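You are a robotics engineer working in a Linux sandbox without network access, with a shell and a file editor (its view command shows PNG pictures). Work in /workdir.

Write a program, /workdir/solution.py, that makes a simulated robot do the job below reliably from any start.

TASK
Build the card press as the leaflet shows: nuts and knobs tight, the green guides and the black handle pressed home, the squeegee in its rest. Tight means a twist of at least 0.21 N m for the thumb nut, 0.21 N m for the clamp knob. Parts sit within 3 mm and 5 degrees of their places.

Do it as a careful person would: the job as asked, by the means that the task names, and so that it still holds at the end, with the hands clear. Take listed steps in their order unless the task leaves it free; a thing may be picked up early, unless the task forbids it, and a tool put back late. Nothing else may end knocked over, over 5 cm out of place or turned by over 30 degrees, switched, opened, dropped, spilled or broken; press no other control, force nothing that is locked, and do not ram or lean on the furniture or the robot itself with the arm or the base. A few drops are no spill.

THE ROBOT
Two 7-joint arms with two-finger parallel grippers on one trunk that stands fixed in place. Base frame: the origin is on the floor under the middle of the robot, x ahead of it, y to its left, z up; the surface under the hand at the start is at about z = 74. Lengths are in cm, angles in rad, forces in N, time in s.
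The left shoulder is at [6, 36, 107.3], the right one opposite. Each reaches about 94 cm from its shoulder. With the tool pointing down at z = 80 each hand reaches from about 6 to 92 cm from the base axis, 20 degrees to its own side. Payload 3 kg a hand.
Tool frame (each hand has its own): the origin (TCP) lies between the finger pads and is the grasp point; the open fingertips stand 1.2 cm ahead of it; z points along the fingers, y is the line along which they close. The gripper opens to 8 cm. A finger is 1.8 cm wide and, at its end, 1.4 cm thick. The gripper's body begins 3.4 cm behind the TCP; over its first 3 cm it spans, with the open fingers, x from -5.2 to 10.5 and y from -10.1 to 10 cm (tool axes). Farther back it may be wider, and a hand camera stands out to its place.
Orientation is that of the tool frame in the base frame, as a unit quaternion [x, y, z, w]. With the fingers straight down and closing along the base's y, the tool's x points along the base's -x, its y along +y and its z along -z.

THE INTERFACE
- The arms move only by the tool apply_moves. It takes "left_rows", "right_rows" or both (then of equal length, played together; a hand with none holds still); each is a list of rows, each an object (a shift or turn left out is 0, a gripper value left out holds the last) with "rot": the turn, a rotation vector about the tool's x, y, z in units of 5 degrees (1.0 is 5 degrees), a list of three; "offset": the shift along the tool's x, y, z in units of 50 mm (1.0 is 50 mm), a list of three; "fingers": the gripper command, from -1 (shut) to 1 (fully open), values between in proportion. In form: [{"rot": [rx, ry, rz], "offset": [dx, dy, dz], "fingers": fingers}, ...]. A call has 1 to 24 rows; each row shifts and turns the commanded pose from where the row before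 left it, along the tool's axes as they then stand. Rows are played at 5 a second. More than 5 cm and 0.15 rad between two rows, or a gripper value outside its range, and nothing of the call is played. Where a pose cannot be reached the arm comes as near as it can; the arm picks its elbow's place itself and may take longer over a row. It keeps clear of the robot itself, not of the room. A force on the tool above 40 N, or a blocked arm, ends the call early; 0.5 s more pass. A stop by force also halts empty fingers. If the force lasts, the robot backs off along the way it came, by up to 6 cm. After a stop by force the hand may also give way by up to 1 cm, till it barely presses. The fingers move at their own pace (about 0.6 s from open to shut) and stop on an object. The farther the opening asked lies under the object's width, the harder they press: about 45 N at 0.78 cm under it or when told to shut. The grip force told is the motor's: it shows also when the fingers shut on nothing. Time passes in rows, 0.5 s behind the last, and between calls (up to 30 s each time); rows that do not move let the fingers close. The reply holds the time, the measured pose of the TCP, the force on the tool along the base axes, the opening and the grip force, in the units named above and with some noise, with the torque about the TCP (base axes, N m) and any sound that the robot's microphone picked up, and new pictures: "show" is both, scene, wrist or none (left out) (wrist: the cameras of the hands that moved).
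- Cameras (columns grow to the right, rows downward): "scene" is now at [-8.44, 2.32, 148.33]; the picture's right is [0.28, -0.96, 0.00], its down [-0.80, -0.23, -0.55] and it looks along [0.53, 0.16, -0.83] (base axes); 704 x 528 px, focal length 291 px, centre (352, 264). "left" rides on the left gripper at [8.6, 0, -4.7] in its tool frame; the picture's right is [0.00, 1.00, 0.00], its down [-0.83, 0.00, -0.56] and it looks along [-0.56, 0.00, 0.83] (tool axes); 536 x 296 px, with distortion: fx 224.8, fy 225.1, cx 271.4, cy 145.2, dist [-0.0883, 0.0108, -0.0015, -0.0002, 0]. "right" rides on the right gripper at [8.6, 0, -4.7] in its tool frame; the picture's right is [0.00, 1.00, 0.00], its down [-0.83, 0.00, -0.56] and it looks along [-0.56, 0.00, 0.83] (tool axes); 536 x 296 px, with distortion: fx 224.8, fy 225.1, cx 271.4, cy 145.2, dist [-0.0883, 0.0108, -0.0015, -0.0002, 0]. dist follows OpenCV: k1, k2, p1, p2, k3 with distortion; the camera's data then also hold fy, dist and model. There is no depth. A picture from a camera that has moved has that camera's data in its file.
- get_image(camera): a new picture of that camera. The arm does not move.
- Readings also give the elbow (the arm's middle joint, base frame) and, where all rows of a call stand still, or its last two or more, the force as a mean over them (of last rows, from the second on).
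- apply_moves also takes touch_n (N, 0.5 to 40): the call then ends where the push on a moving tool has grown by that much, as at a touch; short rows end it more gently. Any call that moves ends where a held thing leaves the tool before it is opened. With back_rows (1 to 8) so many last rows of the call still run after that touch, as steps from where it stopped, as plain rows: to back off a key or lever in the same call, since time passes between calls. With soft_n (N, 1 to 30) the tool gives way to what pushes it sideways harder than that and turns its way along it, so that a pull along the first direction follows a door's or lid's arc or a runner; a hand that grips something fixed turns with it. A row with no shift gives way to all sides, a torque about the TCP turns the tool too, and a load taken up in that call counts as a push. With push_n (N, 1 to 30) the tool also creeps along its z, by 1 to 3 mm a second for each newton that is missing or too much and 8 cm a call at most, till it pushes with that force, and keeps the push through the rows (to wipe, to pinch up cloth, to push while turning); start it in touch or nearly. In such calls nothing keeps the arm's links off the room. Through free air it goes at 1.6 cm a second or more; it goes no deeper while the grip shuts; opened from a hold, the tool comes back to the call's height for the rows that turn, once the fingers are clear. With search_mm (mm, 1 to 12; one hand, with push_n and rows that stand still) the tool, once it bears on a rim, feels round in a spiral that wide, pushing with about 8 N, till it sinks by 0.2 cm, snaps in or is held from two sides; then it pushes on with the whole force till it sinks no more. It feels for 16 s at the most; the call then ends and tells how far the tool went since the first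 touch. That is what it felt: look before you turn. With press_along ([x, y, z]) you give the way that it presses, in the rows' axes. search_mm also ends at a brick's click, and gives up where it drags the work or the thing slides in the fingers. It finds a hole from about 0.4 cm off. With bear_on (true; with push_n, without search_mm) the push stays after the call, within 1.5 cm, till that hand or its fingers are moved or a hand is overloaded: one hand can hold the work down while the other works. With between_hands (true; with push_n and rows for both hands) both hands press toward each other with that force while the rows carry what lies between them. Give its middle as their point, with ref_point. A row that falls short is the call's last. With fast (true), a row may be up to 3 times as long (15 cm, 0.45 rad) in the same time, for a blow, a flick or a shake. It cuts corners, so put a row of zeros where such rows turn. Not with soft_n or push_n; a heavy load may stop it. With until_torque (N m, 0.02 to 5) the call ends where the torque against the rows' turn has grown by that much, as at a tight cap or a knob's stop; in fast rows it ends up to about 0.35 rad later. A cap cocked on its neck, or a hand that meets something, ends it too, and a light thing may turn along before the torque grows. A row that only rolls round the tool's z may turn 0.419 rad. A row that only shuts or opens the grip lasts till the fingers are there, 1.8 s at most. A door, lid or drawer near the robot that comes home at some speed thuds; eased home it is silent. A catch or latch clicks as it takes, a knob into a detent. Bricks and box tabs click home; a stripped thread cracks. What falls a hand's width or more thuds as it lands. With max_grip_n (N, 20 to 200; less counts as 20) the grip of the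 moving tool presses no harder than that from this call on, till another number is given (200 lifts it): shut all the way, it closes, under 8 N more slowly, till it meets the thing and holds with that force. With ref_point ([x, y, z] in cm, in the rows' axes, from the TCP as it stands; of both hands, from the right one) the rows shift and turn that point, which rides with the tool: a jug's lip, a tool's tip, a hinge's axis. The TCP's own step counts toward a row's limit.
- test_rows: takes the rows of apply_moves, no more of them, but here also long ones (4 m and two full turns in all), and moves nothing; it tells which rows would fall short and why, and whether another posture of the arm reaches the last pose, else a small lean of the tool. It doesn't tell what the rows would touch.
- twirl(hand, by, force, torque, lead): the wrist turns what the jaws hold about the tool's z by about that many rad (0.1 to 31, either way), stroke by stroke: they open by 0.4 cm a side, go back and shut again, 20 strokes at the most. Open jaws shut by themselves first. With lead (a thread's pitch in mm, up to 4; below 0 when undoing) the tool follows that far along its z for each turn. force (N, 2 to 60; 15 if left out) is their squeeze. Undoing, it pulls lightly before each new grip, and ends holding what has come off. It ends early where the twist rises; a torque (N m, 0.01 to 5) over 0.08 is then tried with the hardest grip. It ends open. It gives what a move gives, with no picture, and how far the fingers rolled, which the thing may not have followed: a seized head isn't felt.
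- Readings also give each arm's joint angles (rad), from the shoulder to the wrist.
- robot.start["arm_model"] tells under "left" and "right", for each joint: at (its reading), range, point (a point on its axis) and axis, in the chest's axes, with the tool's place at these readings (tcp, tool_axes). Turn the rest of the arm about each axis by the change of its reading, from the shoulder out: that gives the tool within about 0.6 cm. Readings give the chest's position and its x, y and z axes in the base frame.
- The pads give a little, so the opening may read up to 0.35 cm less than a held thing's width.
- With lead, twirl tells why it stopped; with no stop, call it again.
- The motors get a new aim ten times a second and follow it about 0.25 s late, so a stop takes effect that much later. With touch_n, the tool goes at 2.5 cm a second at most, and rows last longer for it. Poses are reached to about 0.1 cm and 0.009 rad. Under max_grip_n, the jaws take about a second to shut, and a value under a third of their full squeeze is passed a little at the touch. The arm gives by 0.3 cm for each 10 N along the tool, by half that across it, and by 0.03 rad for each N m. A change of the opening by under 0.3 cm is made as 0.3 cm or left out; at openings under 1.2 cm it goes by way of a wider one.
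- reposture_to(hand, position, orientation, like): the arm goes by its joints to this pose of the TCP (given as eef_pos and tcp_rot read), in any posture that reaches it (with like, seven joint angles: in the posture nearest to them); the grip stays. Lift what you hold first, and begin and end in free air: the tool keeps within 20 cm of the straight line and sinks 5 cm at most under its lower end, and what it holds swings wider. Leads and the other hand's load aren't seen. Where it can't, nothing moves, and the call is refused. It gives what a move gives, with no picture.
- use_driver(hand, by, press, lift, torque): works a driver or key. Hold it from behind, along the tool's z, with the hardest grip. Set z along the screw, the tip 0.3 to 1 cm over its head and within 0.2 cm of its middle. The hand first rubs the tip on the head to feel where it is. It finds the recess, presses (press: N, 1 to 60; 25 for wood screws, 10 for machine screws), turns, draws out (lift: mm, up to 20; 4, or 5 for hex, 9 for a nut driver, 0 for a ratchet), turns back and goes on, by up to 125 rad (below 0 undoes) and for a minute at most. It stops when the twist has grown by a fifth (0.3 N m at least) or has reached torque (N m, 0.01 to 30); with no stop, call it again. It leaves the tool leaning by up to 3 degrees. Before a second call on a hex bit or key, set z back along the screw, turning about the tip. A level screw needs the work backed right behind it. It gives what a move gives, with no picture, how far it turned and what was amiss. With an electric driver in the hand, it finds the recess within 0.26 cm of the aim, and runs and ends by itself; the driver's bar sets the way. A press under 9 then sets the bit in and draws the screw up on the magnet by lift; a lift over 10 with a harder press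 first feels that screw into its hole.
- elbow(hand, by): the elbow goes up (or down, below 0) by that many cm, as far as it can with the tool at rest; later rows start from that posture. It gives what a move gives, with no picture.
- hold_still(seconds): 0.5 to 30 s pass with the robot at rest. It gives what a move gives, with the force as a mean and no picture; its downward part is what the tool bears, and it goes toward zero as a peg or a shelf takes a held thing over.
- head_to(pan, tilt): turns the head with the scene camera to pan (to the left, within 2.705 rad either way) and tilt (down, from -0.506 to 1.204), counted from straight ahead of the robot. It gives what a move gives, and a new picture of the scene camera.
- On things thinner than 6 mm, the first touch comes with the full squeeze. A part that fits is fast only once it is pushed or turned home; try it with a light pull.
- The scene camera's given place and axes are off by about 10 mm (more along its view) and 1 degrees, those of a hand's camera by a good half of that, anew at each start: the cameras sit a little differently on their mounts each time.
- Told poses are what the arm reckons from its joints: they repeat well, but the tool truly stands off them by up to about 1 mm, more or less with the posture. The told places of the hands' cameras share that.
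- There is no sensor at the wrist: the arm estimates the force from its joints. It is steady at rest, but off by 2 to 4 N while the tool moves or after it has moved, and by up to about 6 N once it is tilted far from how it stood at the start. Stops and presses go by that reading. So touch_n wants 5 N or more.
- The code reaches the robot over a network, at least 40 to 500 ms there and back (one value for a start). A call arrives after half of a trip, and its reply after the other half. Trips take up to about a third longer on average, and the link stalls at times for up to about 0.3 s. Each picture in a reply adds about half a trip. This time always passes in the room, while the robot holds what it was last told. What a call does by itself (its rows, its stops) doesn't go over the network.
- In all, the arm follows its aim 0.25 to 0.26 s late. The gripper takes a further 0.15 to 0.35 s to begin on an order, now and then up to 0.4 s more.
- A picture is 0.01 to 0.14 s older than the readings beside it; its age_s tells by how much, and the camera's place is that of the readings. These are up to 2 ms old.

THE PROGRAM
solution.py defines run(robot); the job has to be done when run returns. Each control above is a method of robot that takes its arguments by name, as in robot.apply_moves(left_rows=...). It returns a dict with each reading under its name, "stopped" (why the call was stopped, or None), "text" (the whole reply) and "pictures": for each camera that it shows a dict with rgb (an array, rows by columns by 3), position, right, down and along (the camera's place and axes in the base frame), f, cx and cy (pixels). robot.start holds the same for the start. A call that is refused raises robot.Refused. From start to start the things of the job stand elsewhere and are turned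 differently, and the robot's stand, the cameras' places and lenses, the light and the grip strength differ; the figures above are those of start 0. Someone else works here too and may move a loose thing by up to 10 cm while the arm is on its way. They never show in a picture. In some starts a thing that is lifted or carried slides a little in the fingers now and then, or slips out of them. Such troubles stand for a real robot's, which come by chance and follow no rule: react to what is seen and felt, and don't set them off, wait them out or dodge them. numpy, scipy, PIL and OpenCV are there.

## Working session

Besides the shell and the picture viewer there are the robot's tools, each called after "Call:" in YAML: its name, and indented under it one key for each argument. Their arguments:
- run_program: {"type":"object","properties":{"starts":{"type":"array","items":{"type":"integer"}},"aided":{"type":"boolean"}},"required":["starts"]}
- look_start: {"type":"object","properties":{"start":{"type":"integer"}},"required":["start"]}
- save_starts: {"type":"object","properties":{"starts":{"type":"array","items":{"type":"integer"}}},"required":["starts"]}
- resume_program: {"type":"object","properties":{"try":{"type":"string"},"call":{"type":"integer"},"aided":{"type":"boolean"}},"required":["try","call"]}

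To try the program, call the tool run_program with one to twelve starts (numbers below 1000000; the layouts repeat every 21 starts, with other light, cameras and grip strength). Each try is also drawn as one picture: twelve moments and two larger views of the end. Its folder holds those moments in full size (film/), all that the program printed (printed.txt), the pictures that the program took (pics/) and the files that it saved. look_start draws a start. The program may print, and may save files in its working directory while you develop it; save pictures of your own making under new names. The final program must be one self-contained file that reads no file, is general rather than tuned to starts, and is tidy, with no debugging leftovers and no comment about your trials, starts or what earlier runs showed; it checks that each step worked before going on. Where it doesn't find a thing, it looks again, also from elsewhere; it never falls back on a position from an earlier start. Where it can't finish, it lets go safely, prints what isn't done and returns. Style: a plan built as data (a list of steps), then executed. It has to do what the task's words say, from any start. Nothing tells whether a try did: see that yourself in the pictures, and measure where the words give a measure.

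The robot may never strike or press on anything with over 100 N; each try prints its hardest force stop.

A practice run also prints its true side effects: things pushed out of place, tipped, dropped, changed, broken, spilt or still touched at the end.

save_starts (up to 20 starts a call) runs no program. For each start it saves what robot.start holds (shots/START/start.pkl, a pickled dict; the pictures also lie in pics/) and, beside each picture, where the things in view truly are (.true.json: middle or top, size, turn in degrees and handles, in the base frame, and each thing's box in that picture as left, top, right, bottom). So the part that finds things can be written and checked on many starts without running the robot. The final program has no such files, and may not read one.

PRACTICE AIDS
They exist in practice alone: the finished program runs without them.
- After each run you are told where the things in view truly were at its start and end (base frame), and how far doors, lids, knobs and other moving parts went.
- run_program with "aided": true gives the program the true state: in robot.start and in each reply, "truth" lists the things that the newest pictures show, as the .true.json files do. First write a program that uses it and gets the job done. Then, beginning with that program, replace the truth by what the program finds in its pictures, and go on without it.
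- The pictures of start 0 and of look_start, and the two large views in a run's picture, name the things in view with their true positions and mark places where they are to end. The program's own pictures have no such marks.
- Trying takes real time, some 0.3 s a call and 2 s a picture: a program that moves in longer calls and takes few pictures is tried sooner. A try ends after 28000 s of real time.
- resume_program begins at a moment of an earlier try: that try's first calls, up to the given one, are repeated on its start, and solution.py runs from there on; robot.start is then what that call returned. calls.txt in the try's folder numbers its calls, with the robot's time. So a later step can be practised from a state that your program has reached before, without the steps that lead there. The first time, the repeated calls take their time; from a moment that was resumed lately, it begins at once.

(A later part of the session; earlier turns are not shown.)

Call:
run_program:
  starts: [26,124,181,184,189,137,104,157,169,111]
  aided: true

```text
start 26: the program ran to its end; ended at 1973 s after 661 calls; force stops 0; side effects: none; picture: runs/026_start26/film.png
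truly, at the start (base frame, cm): bearing block middle [53.0, 4.1, 75.9], turned -4.0 degrees; bearing cover middle [51.0, -4.2, 75.3], turned 143.0 degrees; bearing block middle [55.0, -21.6, 75.6], turned 15.0 degrees; bearing cover middle [39.8, -12.2, 75.3], turned -179.0 degrees; hinge beam middle [41.5, 52.0, 77.1], turned -90.0 degrees; small screen middle [58.9, 61.0, 76.3], turned 56.0 degrees; clamp bar middle [71.7, -6.6, 74.9], turned -143.0 degrees; card squeegee middle [33.0, 51.5, 77.6], turned 95.0 degrees; thumb nut middle [30.5, 1.0, 75.3], turned -97.0 degrees; thumb nut middle [43.0, -0.5, 75.6], turned -90.0 degrees; clamp knob middle [48.0, -18.1, 75.8], turned 3.0 degrees; clamp knob middle [36.9, -21.0, 75.3], turned -120.0 degrees; screen guide middle [29.9, 13.2, 75.1], turned -123.0 degrees; screen guide middle [33.3, -14.4, 76.0], turned -169.0 degrees; screen guide middle [30.3, -16.3, 75.1], turned 138.0 degrees; screen guide middle [42.8, -23.0, 75.1], turned 134.0 degrees
truly, at the end (base frame, cm): bearing block middle [58.9, 33.5, 77.9], turned 90.0 degrees; bearing cover middle [58.9, 12.4, 79.3], turned -90.0 degrees; bearing block middle [58.8, 12.4, 77.9], turned 90.0 degrees; bearing cover middle [58.9, 33.5, 79.3], turned -90.0 degrees; hinge beam middle [56.4, 22.8, 79.1], turned -90.0 degrees; small screen middle [47.4, 23.1, 78.7], turned -90.0 degrees; clamp bar middle [56.2, 22.9, 79.3], turned -90.0 degrees; card squeegee middle [35.4, 23.0, 79.8], turned -90.0 degrees; thumb nut middle [61.0, 33.5, 80.5], turned 70.0 degrees; thumb nut middle [61.0, 12.5, 80.5], turned -34.0 degrees; clamp knob middle [56.2, 17.3, 80.7], turned -123.0 degrees; clamp knob middle [56.3, 28.3, 80.7], turned 4.0 degrees; screen guide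 middle [38.7, 28.5, 77.4], turned -129.0 degrees; screen guide middle [42.9, 13.2, 77.4], turned -98.0 degrees; screen guide middle [38.7, 17.5, 77.4], turned -129.0 degrees; screen guide middle [42.9, 32.8, 77.4], turned 150.0 degrees
Setback: the screen is not where it was
The card press is built.

start 124: the program ran to its end; ended at 1798 s after 583 calls; force stops 0; side effects: none; picture: runs/026_start124/film.png
truly, at the start (base frame, cm): bearing block middle [45.1, 6.2, 75.9], turned -158.0 degrees; bearing cover middle [54.0, -17.4, 75.0], turned 169.0 degrees; bearing block middle [50.4, -0.7, 75.9], turned -172.0 degrees; bearing cover middle [38.6, -22.4, 74.4], turned -158.0 degrees; hinge beam middle [46.5, 57.0, 77.1], turned -90.0 degrees; small screen middle [66.1, 61.9, 76.3], turned 154.0 degrees; clamp bar middle [71.0, -3.4, 75.2], turned -5.0 degrees; card squeegee middle [40.0, 57.0, 77.8], turned -90.0 degrees; thumb nut middle [68.5, 6.9, 75.6], turned -69.0 degrees; thumb nut middle [35.7, 19.3, 74.9], turned 149.0 degrees; clamp knob middle [35.8, -5.8, 75.0], turned 166.0 degrees; clamp knob middle [36.1, 1.8, 75.0], turned -168.0 degrees; screen guide middle [38.0, 9.7, 76.0], turned 25.0 degrees; screen guide middle [45.2, -6.7, 76.0], turned 82.0 degrees; screen guide middle [34.9, -12.4, 75.1], turned -126.0 degrees; screen guide middle [58.4, -10.3, 76.0], turned -178.0 degrees
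truly, at the end (base frame, cm): bearing block middle [63.9, 38.4, 77.9], turned 90.0 degrees; bearing cover middle [64.0, 38.5, 79.3], turned -90.0 degrees; bearing block middle [63.9, 17.5, 77.9], turned -90.0 degrees; bearing cover middle [63.9, 17.5, 79.3], turned -90.0 degrees; hinge beam middle [61.5, 27.9, 79.1], turned -90.0 degrees; small screen middle [52.5, 28.0, 78.7], turned -90.0 degrees; clamp bar middle [61.3, 28.0, 79.3], turned -90.0 degrees; card squeegee middle [40.5, 27.9, 79.8], turned -90.0 degrees; thumb nut middle [66.0, 17.5, 80.5], turned 13.0 degrees; thumb nut middle [66.1, 38.5, 80.5], turned 171.0 degrees; clamp knob middle [61.3, 22.4, 80.7], turned -171.0 degrees; clamp knob middle [61.4, 33.4, 80.7], turned -159.0 degrees; screen guide middle [48.0, 37.8, 77.4], turned -119.0 degrees; screen guide middle [47.9, 18.2, 77.4], turned 1.0 degrees; screen guide middle [43.7, 22.5, 77.4], turned -7.0 degrees; screen guide middle [43.8, 33.5, 77.4], turned 170.0 degrees
The card press is built.

start 181: the program ran to its end; ended at 1839 s after 563 calls; force stops 0; side effects: none; picture: runs/026_start181/film.png
truly, at the start (base frame, cm): bearing block middle [52.0, 5.6, 75.9], turned -64.0 degrees; bearing cover middle [55.8, -12.8, 75.3], turned 13.0 degrees; bearing block middle [67.1, -1.0, 75.4], turned -14.0 degrees; bearing cover middle [44.8, -21.2, 74.4], turned 3.0 degrees; hinge beam middle [41.5, 57.0, 77.1], turned -90.0 degrees; small screen middle [59.5, 60.9, 76.3], turned 160.0 degrees; clamp bar middle [61.0, -1.0, 75.3], turned -90.0 degrees; card squeegee middle [30.1, 48.6, 76.7], turned 95.0 degrees; thumb nut middle [43.0, 10.0, 75.6], turned -90.0 degrees; thumb nut middle [30.5, 11.0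, 74.7], turned -46.0 degrees; clamp knob middle [29.9, -4.8, 74.9], turned -66.0 degrees; clamp knob middle [32.5, -19.9, 74.9], turned -101.0 degrees; screen guide middle [42.7, 5.1, 76.0], turned -34.0 degrees; screen guide middle [50.6, -9.8, 76.0], turned -167.0 degrees; screen guide middle [51.1, -5.3, 76.0], turned -102.0 degrees; screen guide middle [30.8, -11.8, 75.1], turned -80.0 degrees
truly, at the end (base frame, cm): bearing block middle [58.9, 17.4, 77.9], turned 90.0 degrees; bearing cover middle [58.9, 38.3, 79.3], turned 90.0 degrees; bearing block middle [58.9, 38.4, 77.9], turned -90.0 degrees; bearing cover middle [58.9, 17.4, 79.3], turned 90.0 degrees; hinge beam middle [56.5, 27.8, 79.1], turned -90.0 degrees; small screen middle [47.5, 27.9, 78.7], turned -91.0 degrees; clamp bar middle [56.3, 27.8, 79.3], turned -91.0 degrees; card squeegee middle [35.5, 28.1, 79.8], turned -90.0 degrees; thumb nut middle [60.9, 17.4, 80.5], turned 174.0 degrees; thumb nut middle [61.1, 38.4, 80.5], turned -89.0 degrees; clamp knob middle [56.4, 33.3, 80.7], turned -1.0 degrees; clamp knob middle [56.3, 22.3, 80.7], turned -114.0 degrees; screen guide middle [43.0, 37.8, 77.4], turned -83.0 degrees; screen guide middle [38.7, 22.5, 77.4], turned 16.0 degrees; screen guide middle [38.7, 33.5, 77.4], turned -171.0 degrees; screen guide middle [42.9, 18.2, 77.4], turned -78.0 degrees
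The card press is built.

start 184: the program ran to its end; ended at 2029 s after 620 calls; force stops 0; side effects: none; picture: runs/026_start184/film.png
truly, at the start (base frame, cm): bearing block middle [61.5, -7.0, 75.9], turned -90.0 degrees; bearing cover middle [54.0, -38.9, 74.4], turned -90.0 degrees; bearing block middle [74.7, -13.6, 75.9], turned -98.0 degrees; bearing cover middle [61.5, -25.0, 75.3], turned -90.0 degrees; hinge beam middle [51.5, 42.0, 77.1], turned -90.0 degrees; small screen middle [66.0, 42.0, 76.3], turned -90.0 degrees; clamp bar middle [74.4, -20.5, 75.3], turned 169.0 degrees; card squeegee middle [45.0, 42.0, 77.8], turned -90.0 degrees; thumb nut middle [54.6, -9.9, 75.6], turned -6.0 degrees; thumb nut middle [74.6, -8.1, 75.6], turned 123.0 degrees; clamp knob middle [81.7, -30.5, 74.9], turned -152.0 degrees; clamp knob middle [57.1, -18.2, 75.8], turned 148.0 degrees; screen guide middle [40.4, 22.8, 75.1], turned -161.0 degrees; screen guide middle [61.9, -33.0, 75.1], turned -177.0 degrees; screen guide middle [54.6, -35.3, 75.1], turned -124.0 degrees; screen guide middle [40.4, -21.8, 75.3], turned -162.0 degrees
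truly, at the end (base frame, cm): bearing block middle [69.0, 23.4, 77.9], turned 90.0 degrees; bearing cover middle [68.9, 23.5, 79.3], turned -90.0 degrees; bearing block middle [68.9, 2.5, 77.9], turned -90.0 degrees; bearing cover middle [68.9, 2.4, 79.3], turned -90.0 degrees; hinge beam middle [66.6, 12.9, 79.1], turned -90.0 degrees; small screen middle [57.6, 12.8, 78.7], turned -90.0 degrees; clamp bar middle [66.4, 12.9, 79.3], turned 90.0 degrees; card squeegee middle [45.5, 13.1, 79.8], turned 90.0 degrees; thumb nut middle [71.0, 2.4, 80.5], turned 103.0 degrees; thumb nut middle [71.1, 23.4, 80.5], turned 112.0 degrees; clamp knob middle [66.3, 18.4, 80.7], turned 3.0 degrees; clamp knob middle [66.4, 7.4, 80.7], turned 47.0 degrees; screen guide middle [53.0, 3.2, 77.4], turned -3.0 degrees; screen guide middle [48.8, 7.5, 77.4], turned -129.0 degrees; screen guide middle [48.8, 18.5, 77.4], turned -153.0 degrees; screen guide middle [53.0, 22.8, 77.4], turned 177.0 degrees
The card press is built.

start 189: the program ran to its end; ended at 2082 s after 616 calls; force stops 0; side effects: none; picture: runs/026_start189/film.png
truly, at the start (base frame, cm): bearing block middle [66.0, 12.5, 75.4], turned 0.0 degrees; bearing cover middle [51.4, -21.8, 75.0], turned 17.0 degrees; bearing block middle [51.5, -3.0, 75.9], turned -90.0 degrees; bearing cover middle [57.7, -19.7, 75.3], turned -13.0 degrees; hinge beam middle [41.5, 52.0, 77.1], turned -90.0 degrees; small screen middle [59.8, 60.8, 76.3], turned 119.0 degrees; clamp bar middle [61.0, -6.0, 75.3], turned -90.0 degrees; card squeegee middle [35.0, 52.0, 77.8], turned -90.0 degrees; thumb nut middle [50.8, 3.7, 75.6], turned 5.0 degrees; thumb nut middle [32.8, -0.1, 75.6],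 turned -38.0 degrees; clamp knob middle [37.5, -18.4, 75.8], turned 109.0 degrees; clamp knob middle [48.6, -8.7, 75.8], turned -62.0 degrees; screen guide middle [30.5, 23.3, 75.1], turned -154.0 degrees; screen guide middle [31.2, -22.6, 75.1], turned -159.0 degrees; screen guide middle [66.6, -5.5, 75.1], turned 129.0 degrees; screen guide middle [29.8, -14.5, 75.3], turned -176.0 degrees
truly, at the end (base frame, cm): bearing block middle [58.7, 33.5, 77.9], turned -90.0 degrees; bearing cover middle [58.7, 33.5, 79.3], turned 90.0 degrees; bearing block middle [58.9, 12.4, 77.9], turned 90.0 degrees; bearing cover middle [58.8, 12.5, 79.3], turned 90.0 degrees; hinge beam middle [56.5, 22.9, 79.1], turned -90.0 degrees; small screen middle [47.5, 23.0, 78.7], turned -90.0 degrees; clamp bar middle [56.2, 22.8, 79.3], turned -90.0 degrees; card squeegee middle [35.4, 23.0, 79.8], turned 90.0 degrees; thumb nut middle [61.0, 12.5, 80.5], turned -14.0 degrees; thumb nut middle [60.9, 33.5, 80.5], turned -17.0 degrees; clamp knob middle [56.2, 28.4, 80.7], turned 151.0 degrees; clamp knob middle [56.3, 17.4, 80.7], turned -139.0 degrees; screen guide middle [38.6, 28.4, 77.4], turned 119.0 degrees; screen guide middle [38.6, 17.4, 77.4], turned -151.0 degrees; screen guide middle [42.9, 13.1, 77.4], turned 25.0 degrees; screen guide middle [42.8, 32.7, 77.4], turned -129.0 degrees
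Setback: the block is not where it was
The card press is built.

start 137: the program ran to its end; ended at 1979 s after 621 calls; force stops 0; side effects: none; picture: runs/026_start137/film.png
truly, at the start (base frame, cm): bearing block middle [54.2, 6.4, 75.9], turned 87.0 degrees; bearing cover middle [53.9, -7.5, 75.3], turned -176.0 degrees; bearing block middle [42.5, -8.0, 75.9], turned -115.0 degrees; bearing cover middle [78.5, -4.9, 74.4], turned -19.0 degrees; hinge beam middle [41.5, 52.0, 77.1], turned -90.0 degrees; small screen middle [63.4, 57.6, 76.3], turned -87.0 degrees; clamp bar middle [61.0, -6.0, 75.3], turned -90.0 degrees; card squeegee middle [35.0, 52.0, 77.8], turned -90.0 degrees; thumb nut middle [53.7, 1.5, 75.6], turned 93.0 degrees; thumb nut middle [66.0, -1.4, 74.9], turned 86.0 degrees; clamp knob middle [61.2, -24.0, 74.9], turned -4.0 degrees; clamp knob middle [30.0, -18.2, 74.9], turned -102.0 degrees; screen guide middle [33.2, 3.4, 76.0], turned -56.0 degrees; screen guide middle [43.9, -14.7, 76.0], turned -22.0 degrees; screen guide middle [52.0, -23.1, 75.1], turned 143.0 degrees; screen guide middle [37.7, -21.7, 75.1], turned -19.0 degrees
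truly, at the end (base frame, cm): bearing block middle [58.8, 33.5, 77.9], turned 90.0 degrees; bearing cover middle [58.8, 12.5, 79.3], turned 89.0 degrees; bearing block middle [58.8, 12.4, 77.9], turned 90.0 degrees; bearing cover middle [58.8, 33.4, 79.3], turned -90.0 degrees; hinge beam middle [56.4, 22.8, 79.1], turned -90.0 degrees; small screen middle [47.4, 23.0, 78.7], turned -90.0 degrees; clamp bar middle [56.2, 22.8, 79.3], turned -90.0 degrees; card squeegee middle [35.4, 23.0, 79.8], turned 90.0 degrees; thumb nut middle [60.9, 12.5, 80.5], turned 20.0 degrees; thumb nut middle [61.0, 33.5, 80.5], turned 89.0 degrees; clamp knob middle [56.2, 28.3, 80.7], turned -137.0 degrees; clamp knob middle [56.2, 17.3, 80.7], turned -178.0 degrees; screen guide middle [42.8, 13.2, 77.4], turned -138.0 degrees; screen guide middle [42.9, 32.8, 77.4], turned 74.0 degrees; screen guide middle [38.7, 28.5, 77.4], turned -129.0 degrees; screen guide middle [38.7, 17.5, 77.4], turned -167.0 degrees
The card press is built.

start 104: the program ran to its end; ended at 1924 s after 624 calls; force stops 0; side effects: none; picture: runs/026_start104/film.png
truly, at the start (base frame, cm): bearing block middle [61.5, 3.0, 75.9], turned -90.0 degrees; bearing cover middle [60.7, -21.0, 75.1], turned 12.0 degrees; bearing block middle [59.0, -5.2, 75.9], turned 177.0 degrees; bearing cover middle [52.8, -18.9, 75.3], turned -90.0 degrees; hinge beam middle [54.6, 52.0, 77.1], turned -109.0 degrees; small screen middle [73.6, 57.0, 76.3], turned -84.0 degrees; clamp bar middle [74.1, -10.7, 75.3], turned 12.0 degrees; card squeegee middle [45.0, 52.0, 77.8], turned -90.0 degrees; thumb nut middle [67.0, -1.9, 75.6], turned -60.0 degrees; thumb nut middle [53.0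, -0.5, 75.6], turned -90.0 degrees; clamp knob middle [50.4, -9.1, 75.8], turned -59.0 degrees; clamp knob middle [68.5, -21.1, 75.1], turned -77.0 degrees; screen guide middle [45.5, 5.7, 76.1], turned 96.0 degrees; screen guide middle [39.9, -4.9, 75.1], turned -123.0 degrees; screen guide middle [50.7, -27.8, 75.1], turned -125.0 degrees; screen guide middle [43.2, -13.7, 76.0], turned 92.0 degrees
truly, at the end (base frame, cm): bearing block middle [68.9, 33.3, 77.9], turned -90.0 degrees; bearing cover middle [69.0, 33.4, 79.3], turned -90.0 degrees; bearing block middle [68.8, 12.3, 77.9], turned -90.0 degrees; bearing cover middle [68.8, 12.4, 79.3], turned -90.0 degrees; hinge beam middle [66.4, 22.8, 79.1], turned -90.0 degrees; small screen middle [57.5, 22.9, 78.7], turned -91.0 degrees; clamp bar middle [66.2, 22.9, 79.3], turned -91.0 degrees; card squeegee middle [45.4, 23.0, 79.8], turned -90.0 degrees; thumb nut middle [71.1, 33.3, 80.5], turned 82.0 degrees; thumb nut middle [70.9, 12.3, 80.5], turned 75.0 degrees; clamp knob middle [66.2, 17.3, 80.7], turned -77.0 degrees; clamp knob middle [66.3, 28.3, 80.7], turned 115.0 degrees; screen guide middle [48.7, 17.5, 77.4], turned -171.0 degrees; screen guide middle [48.7, 28.5, 77.4], turned 36.0 degrees; screen guide middle [53.0, 32.7, 77.4], turned -141.0 degrees; screen guide middle [52.8, 13.1, 77.4], turned 19.0 degrees
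Setback: the block does not lie as it seemed to
The card press is built.

start 157: the program ran to its end; ended at 1940 s after 607 calls; force stops 0; side effects: none; picture: runs/026_start157/film.png
truly, at the start (base frame, cm): bearing block middle [45.3, 3.9, 75.9], turned -6.0 degrees; bearing cover middle [51.0, -10.3, 75.3], turned 176.0 degrees; bearing block middle [69.8, -8.7, 75.0], turned 139.0 degrees; bearing cover middle [50.0, -18.5, 75.3], turned -146.0 degrees; hinge beam middle [36.5, 52.0, 77.1], turned -90.0 degrees; small screen middle [53.5, 55.9, 76.3], turned -162.0 degrees; clamp bar middle [56.0, -6.0, 75.3], turned -90.0 degrees; card squeegee middle [30.0, 52.0, 77.8], turned -90.0 degrees; thumb nut middle [26.2, 2.2, 75.2], turned 157.0 degrees; thumb nut middle [38.0, -0.5, 75.6], turned -90.0 degrees; clamp knob middle [39.0, -27.5, 74.9], turned -83.0 degrees; clamp knob middle [27.6, -3.0, 75.8], turned -89.0 degrees; screen guide middle [50.8, 2.3, 76.0], turned -78.0 degrees; screen guide middle [62.6, -14.1, 75.3], turned 2.0 degrees; screen guide middle [24.7, -8.8, 75.1], turned 142.0 degrees; screen guide middle [48.4, -4.6, 76.0], turned -94.0 degrees
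truly, at the end (base frame, cm): bearing block middle [53.9, 12.5, 77.9], turned -90.0 degrees; bearing cover middle [53.9, 33.5, 79.3], turned -90.0 degrees; bearing block middle [54.0, 33.4, 77.9], turned -90.0 degrees; bearing cover middle [53.9, 12.5, 79.3], turned -90.0 degrees; hinge beam middle [51.6, 22.9, 79.1], turned -90.0 degrees; small screen middle [42.5, 23.1, 78.7], turned -91.0 degrees; clamp bar middle [51.3, 23.0, 79.3], turned -90.0 degrees; card squeegee middle [30.3, 23.2, 79.8], turned 90.0 degrees; thumb nut middle [56.0, 33.5, 80.5], turned 158.0 degrees; thumb nut middle [56.0, 12.5, 80.5], turned 106.0 degrees; clamp knob middle [51.3, 17.4, 80.7], turned 115.0 degrees; clamp knob middle [51.4, 28.4, 80.7], turned -23.0 degrees; screen guide middle [33.7, 17.5, 77.4], turned 171.0 degrees; screen guide middle [37.9, 32.8, 77.4], turned -154.0 degrees; screen guide middle [37.9, 13.2, 77.4], turned -74.0 degrees; screen guide middle [33.7, 28.5, 77.4], turned 163.0 degrees
Setback: the cover does not lie as it seemed to
The card press is built.

start 169: the program ran to its end; ended at 1945 s after 636 calls; force stops 0; side effects: none; picture: runs/026_start169/film.png
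truly, at the start (base frame, cm): bearing block middle [51.5, -7.0, 75.9], turned -90.0 degrees; bearing cover middle [61.2, -13.1, 75.3], turned 100.0 degrees; bearing block middle [51.5, -13.0, 75.9], turned -90.0 degrees; bearing cover middle [45.8, -37.1, 74.4], turned 41.0 degrees; hinge beam middle [41.5, 42.0, 77.1], turned -90.0 degrees; small screen middle [56.0, 38.6, 76.3], turned -74.0 degrees; clamp bar middle [63.0, -26.6, 75.3], turned 44.0 degrees; card squeegee middle [33.6, 48.7, 77.6], turned 83.0 degrees; thumb nut middle [61.2, -7.4, 75.6], turned 76.0 degrees; thumb nut middle [43.3, -7.1, 75.6], turned -93.0 degrees; clamp knob middle [31.1, -19.4, 75.1], turned -127.0 degrees; clamp knob middle [49.1, -34.9, 74.9], turned -159.0 degrees; screen guide middle [32.9, -8.5, 76.2], turned 16.0 degrees; screen guide middle [41.4, -17.8, 76.0], turned 73.0 degrees; screen guide middle [34.3, -27.1, 76.0], turned 154.0 degrees; screen guide middle [33.2, -31.7, 75.1], turned 172.0 degrees
truly, at the end (base frame, cm): bearing block middle [58.9, 2.5, 77.9], turned 90.0 degrees; bearing cover middle [59.0, 2.4, 79.3], turned -91.0 degrees; bearing block middle [59.0, 23.4, 77.9], turned 90.0 degrees; bearing cover middle [59.0, 23.5, 79.3], turned -90.0 degrees; hinge beam middle [56.6, 13.1, 79.1], turned -90.0 degrees; small screen middle [47.5, 12.9, 78.7], turned -90.0 degrees; clamp bar middle [56.4, 13.0, 79.3], turned 90.0 degrees; card squeegee middle [35.3, 13.0, 79.8], turned -90.0 degrees; thumb nut middle [61.0, 2.4, 80.5], turned -16.0 degrees; thumb nut middle [61.0, 23.4, 80.5], turned -128.0 degrees; clamp knob middle [56.3, 7.6, 80.7], turned 56.0 degrees; clamp knob middle [56.4, 18.6, 80.7], turned 164.0 degrees; screen guide middle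 [42.9, 22.8, 77.4], turned -149.0 degrees; screen guide middle [38.7, 18.5, 77.4], turned 143.0 degrees; screen guide middle [42.9, 3.2, 77.4], turned -135.0 degrees; screen guide middle [38.7, 7.5, 77.4], turned -16.0 degrees
The card press is built.

start 111: the program ran to its end; ended at 2316 s after 695 calls; force stops 0; side effects: none; picture: runs/026_start111/film.png
truly, at the start (base frame, cm): bearing block middle [53.3, 1.7, 75.9], turned 87.0 degrees; bearing cover middle [47.7, -16.6, 75.3], turned -16.0 degrees; bearing block middle [41.1, -27.3, 75.0], turned -80.0 degrees; bearing cover middle [28.5, -26.1, 75.1], turned -28.0 degrees; hinge beam middle [36.5, 47.0, 77.1], turned -90.0 degrees; small screen middle [51.0, 47.0, 76.3], turned -90.0 degrees; clamp bar middle [60.5, -11.9, 75.3], turned -143.0 degrees; card squeegee middle [30.0, 47.0, 77.8], turned -90.0 degrees; thumb nut middle [26.1, -5.0, 74.9], turned 111.0 degrees; thumb nut middle [42.6, -6.1, 75.6], turned -101.0 degrees; clamp knob middle [37.0, -14.5, 75.8], turned 53.0 degrees; clamp knob middle [47.6, -26.8, 75.3], turned -5.0 degrees; screen guide middle [25.1, 2.6, 75.3], turned 130.0 degrees; screen guide middle [28.1, -14.9, 76.0], turned 167.0 degrees; screen guide middle [48.6, -9.8, 76.0], turned 16.0 degrees; screen guide middle [31.0, -19.7, 76.8], turned -90.0 degrees
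truly, at the end (base frame, cm): bearing block middle [54.0, 28.5, 77.9], turned -90.0 degrees; bearing cover middle [53.9, 7.5, 79.3], turned 90.0 degrees; bearing block middle [53.9, 7.4, 77.9], turned -90.0 degrees; bearing cover middle [53.9, 28.5, 79.3], turned -90.0 degrees; hinge beam middle [51.6, 17.9, 79.1], turned -90.0 degrees; small screen middle [42.6, 18.0, 78.7], turned -91.0 degrees; clamp bar middle [51.3, 18.0, 79.3], turned -90.0 degrees; card squeegee middle [30.4, 18.1, 79.8], turned 90.0 degrees; thumb nut middle [56.1, 28.5, 80.5], turned -44.0 degrees; thumb nut middle [56.1, 7.5, 80.5], turned 9.0 degrees; clamp knob middle [51.3, 12.4, 80.7], turned -3.0 degrees; clamp knob middle [51.4, 23.4, 80.7], turned -83.0 degrees; screen guide middle [33.8, 23.5, 77.4], turned 107.0 degrees; screen guide middle [38.0, 8.2, 77.4], turned -81.0 degrees; screen guide middle [33.8, 12.5, 77.4], turned -33.0 degrees; screen guide middle [38.0, 27.8, 77.4], turned 25.0 degrees
Setback: the left hand did not get there: stopped in row 5 (left hand): the held thing left the tool; the commanded pose is now the measured one
Setback: the block is not where it was
The card press is built.
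```

```bash
cd /workdir/src && cat final.sh && ./final.sh && wc -l ../solution.py && grep -n -i "dbg\|debug\|truth\|pickle\|open(" ../solution.py | head; awk 'length>120' ../solution.py | wc -l; python3 -m pyflakes ../solution.py 2>&1 | head
```

```text
#!/bin/bash
# the build without any logging
cd /workdir/src; cat a_geom.py [b-k]_*.py | grep -vE '^\s*dbg(_[a-z]+)?\(' > ${1:-../solution.py}; python3 -m py_compile ${1:-../solution.py}
2006 ../solution.py
0
python3.13: No module named pyflakes
```

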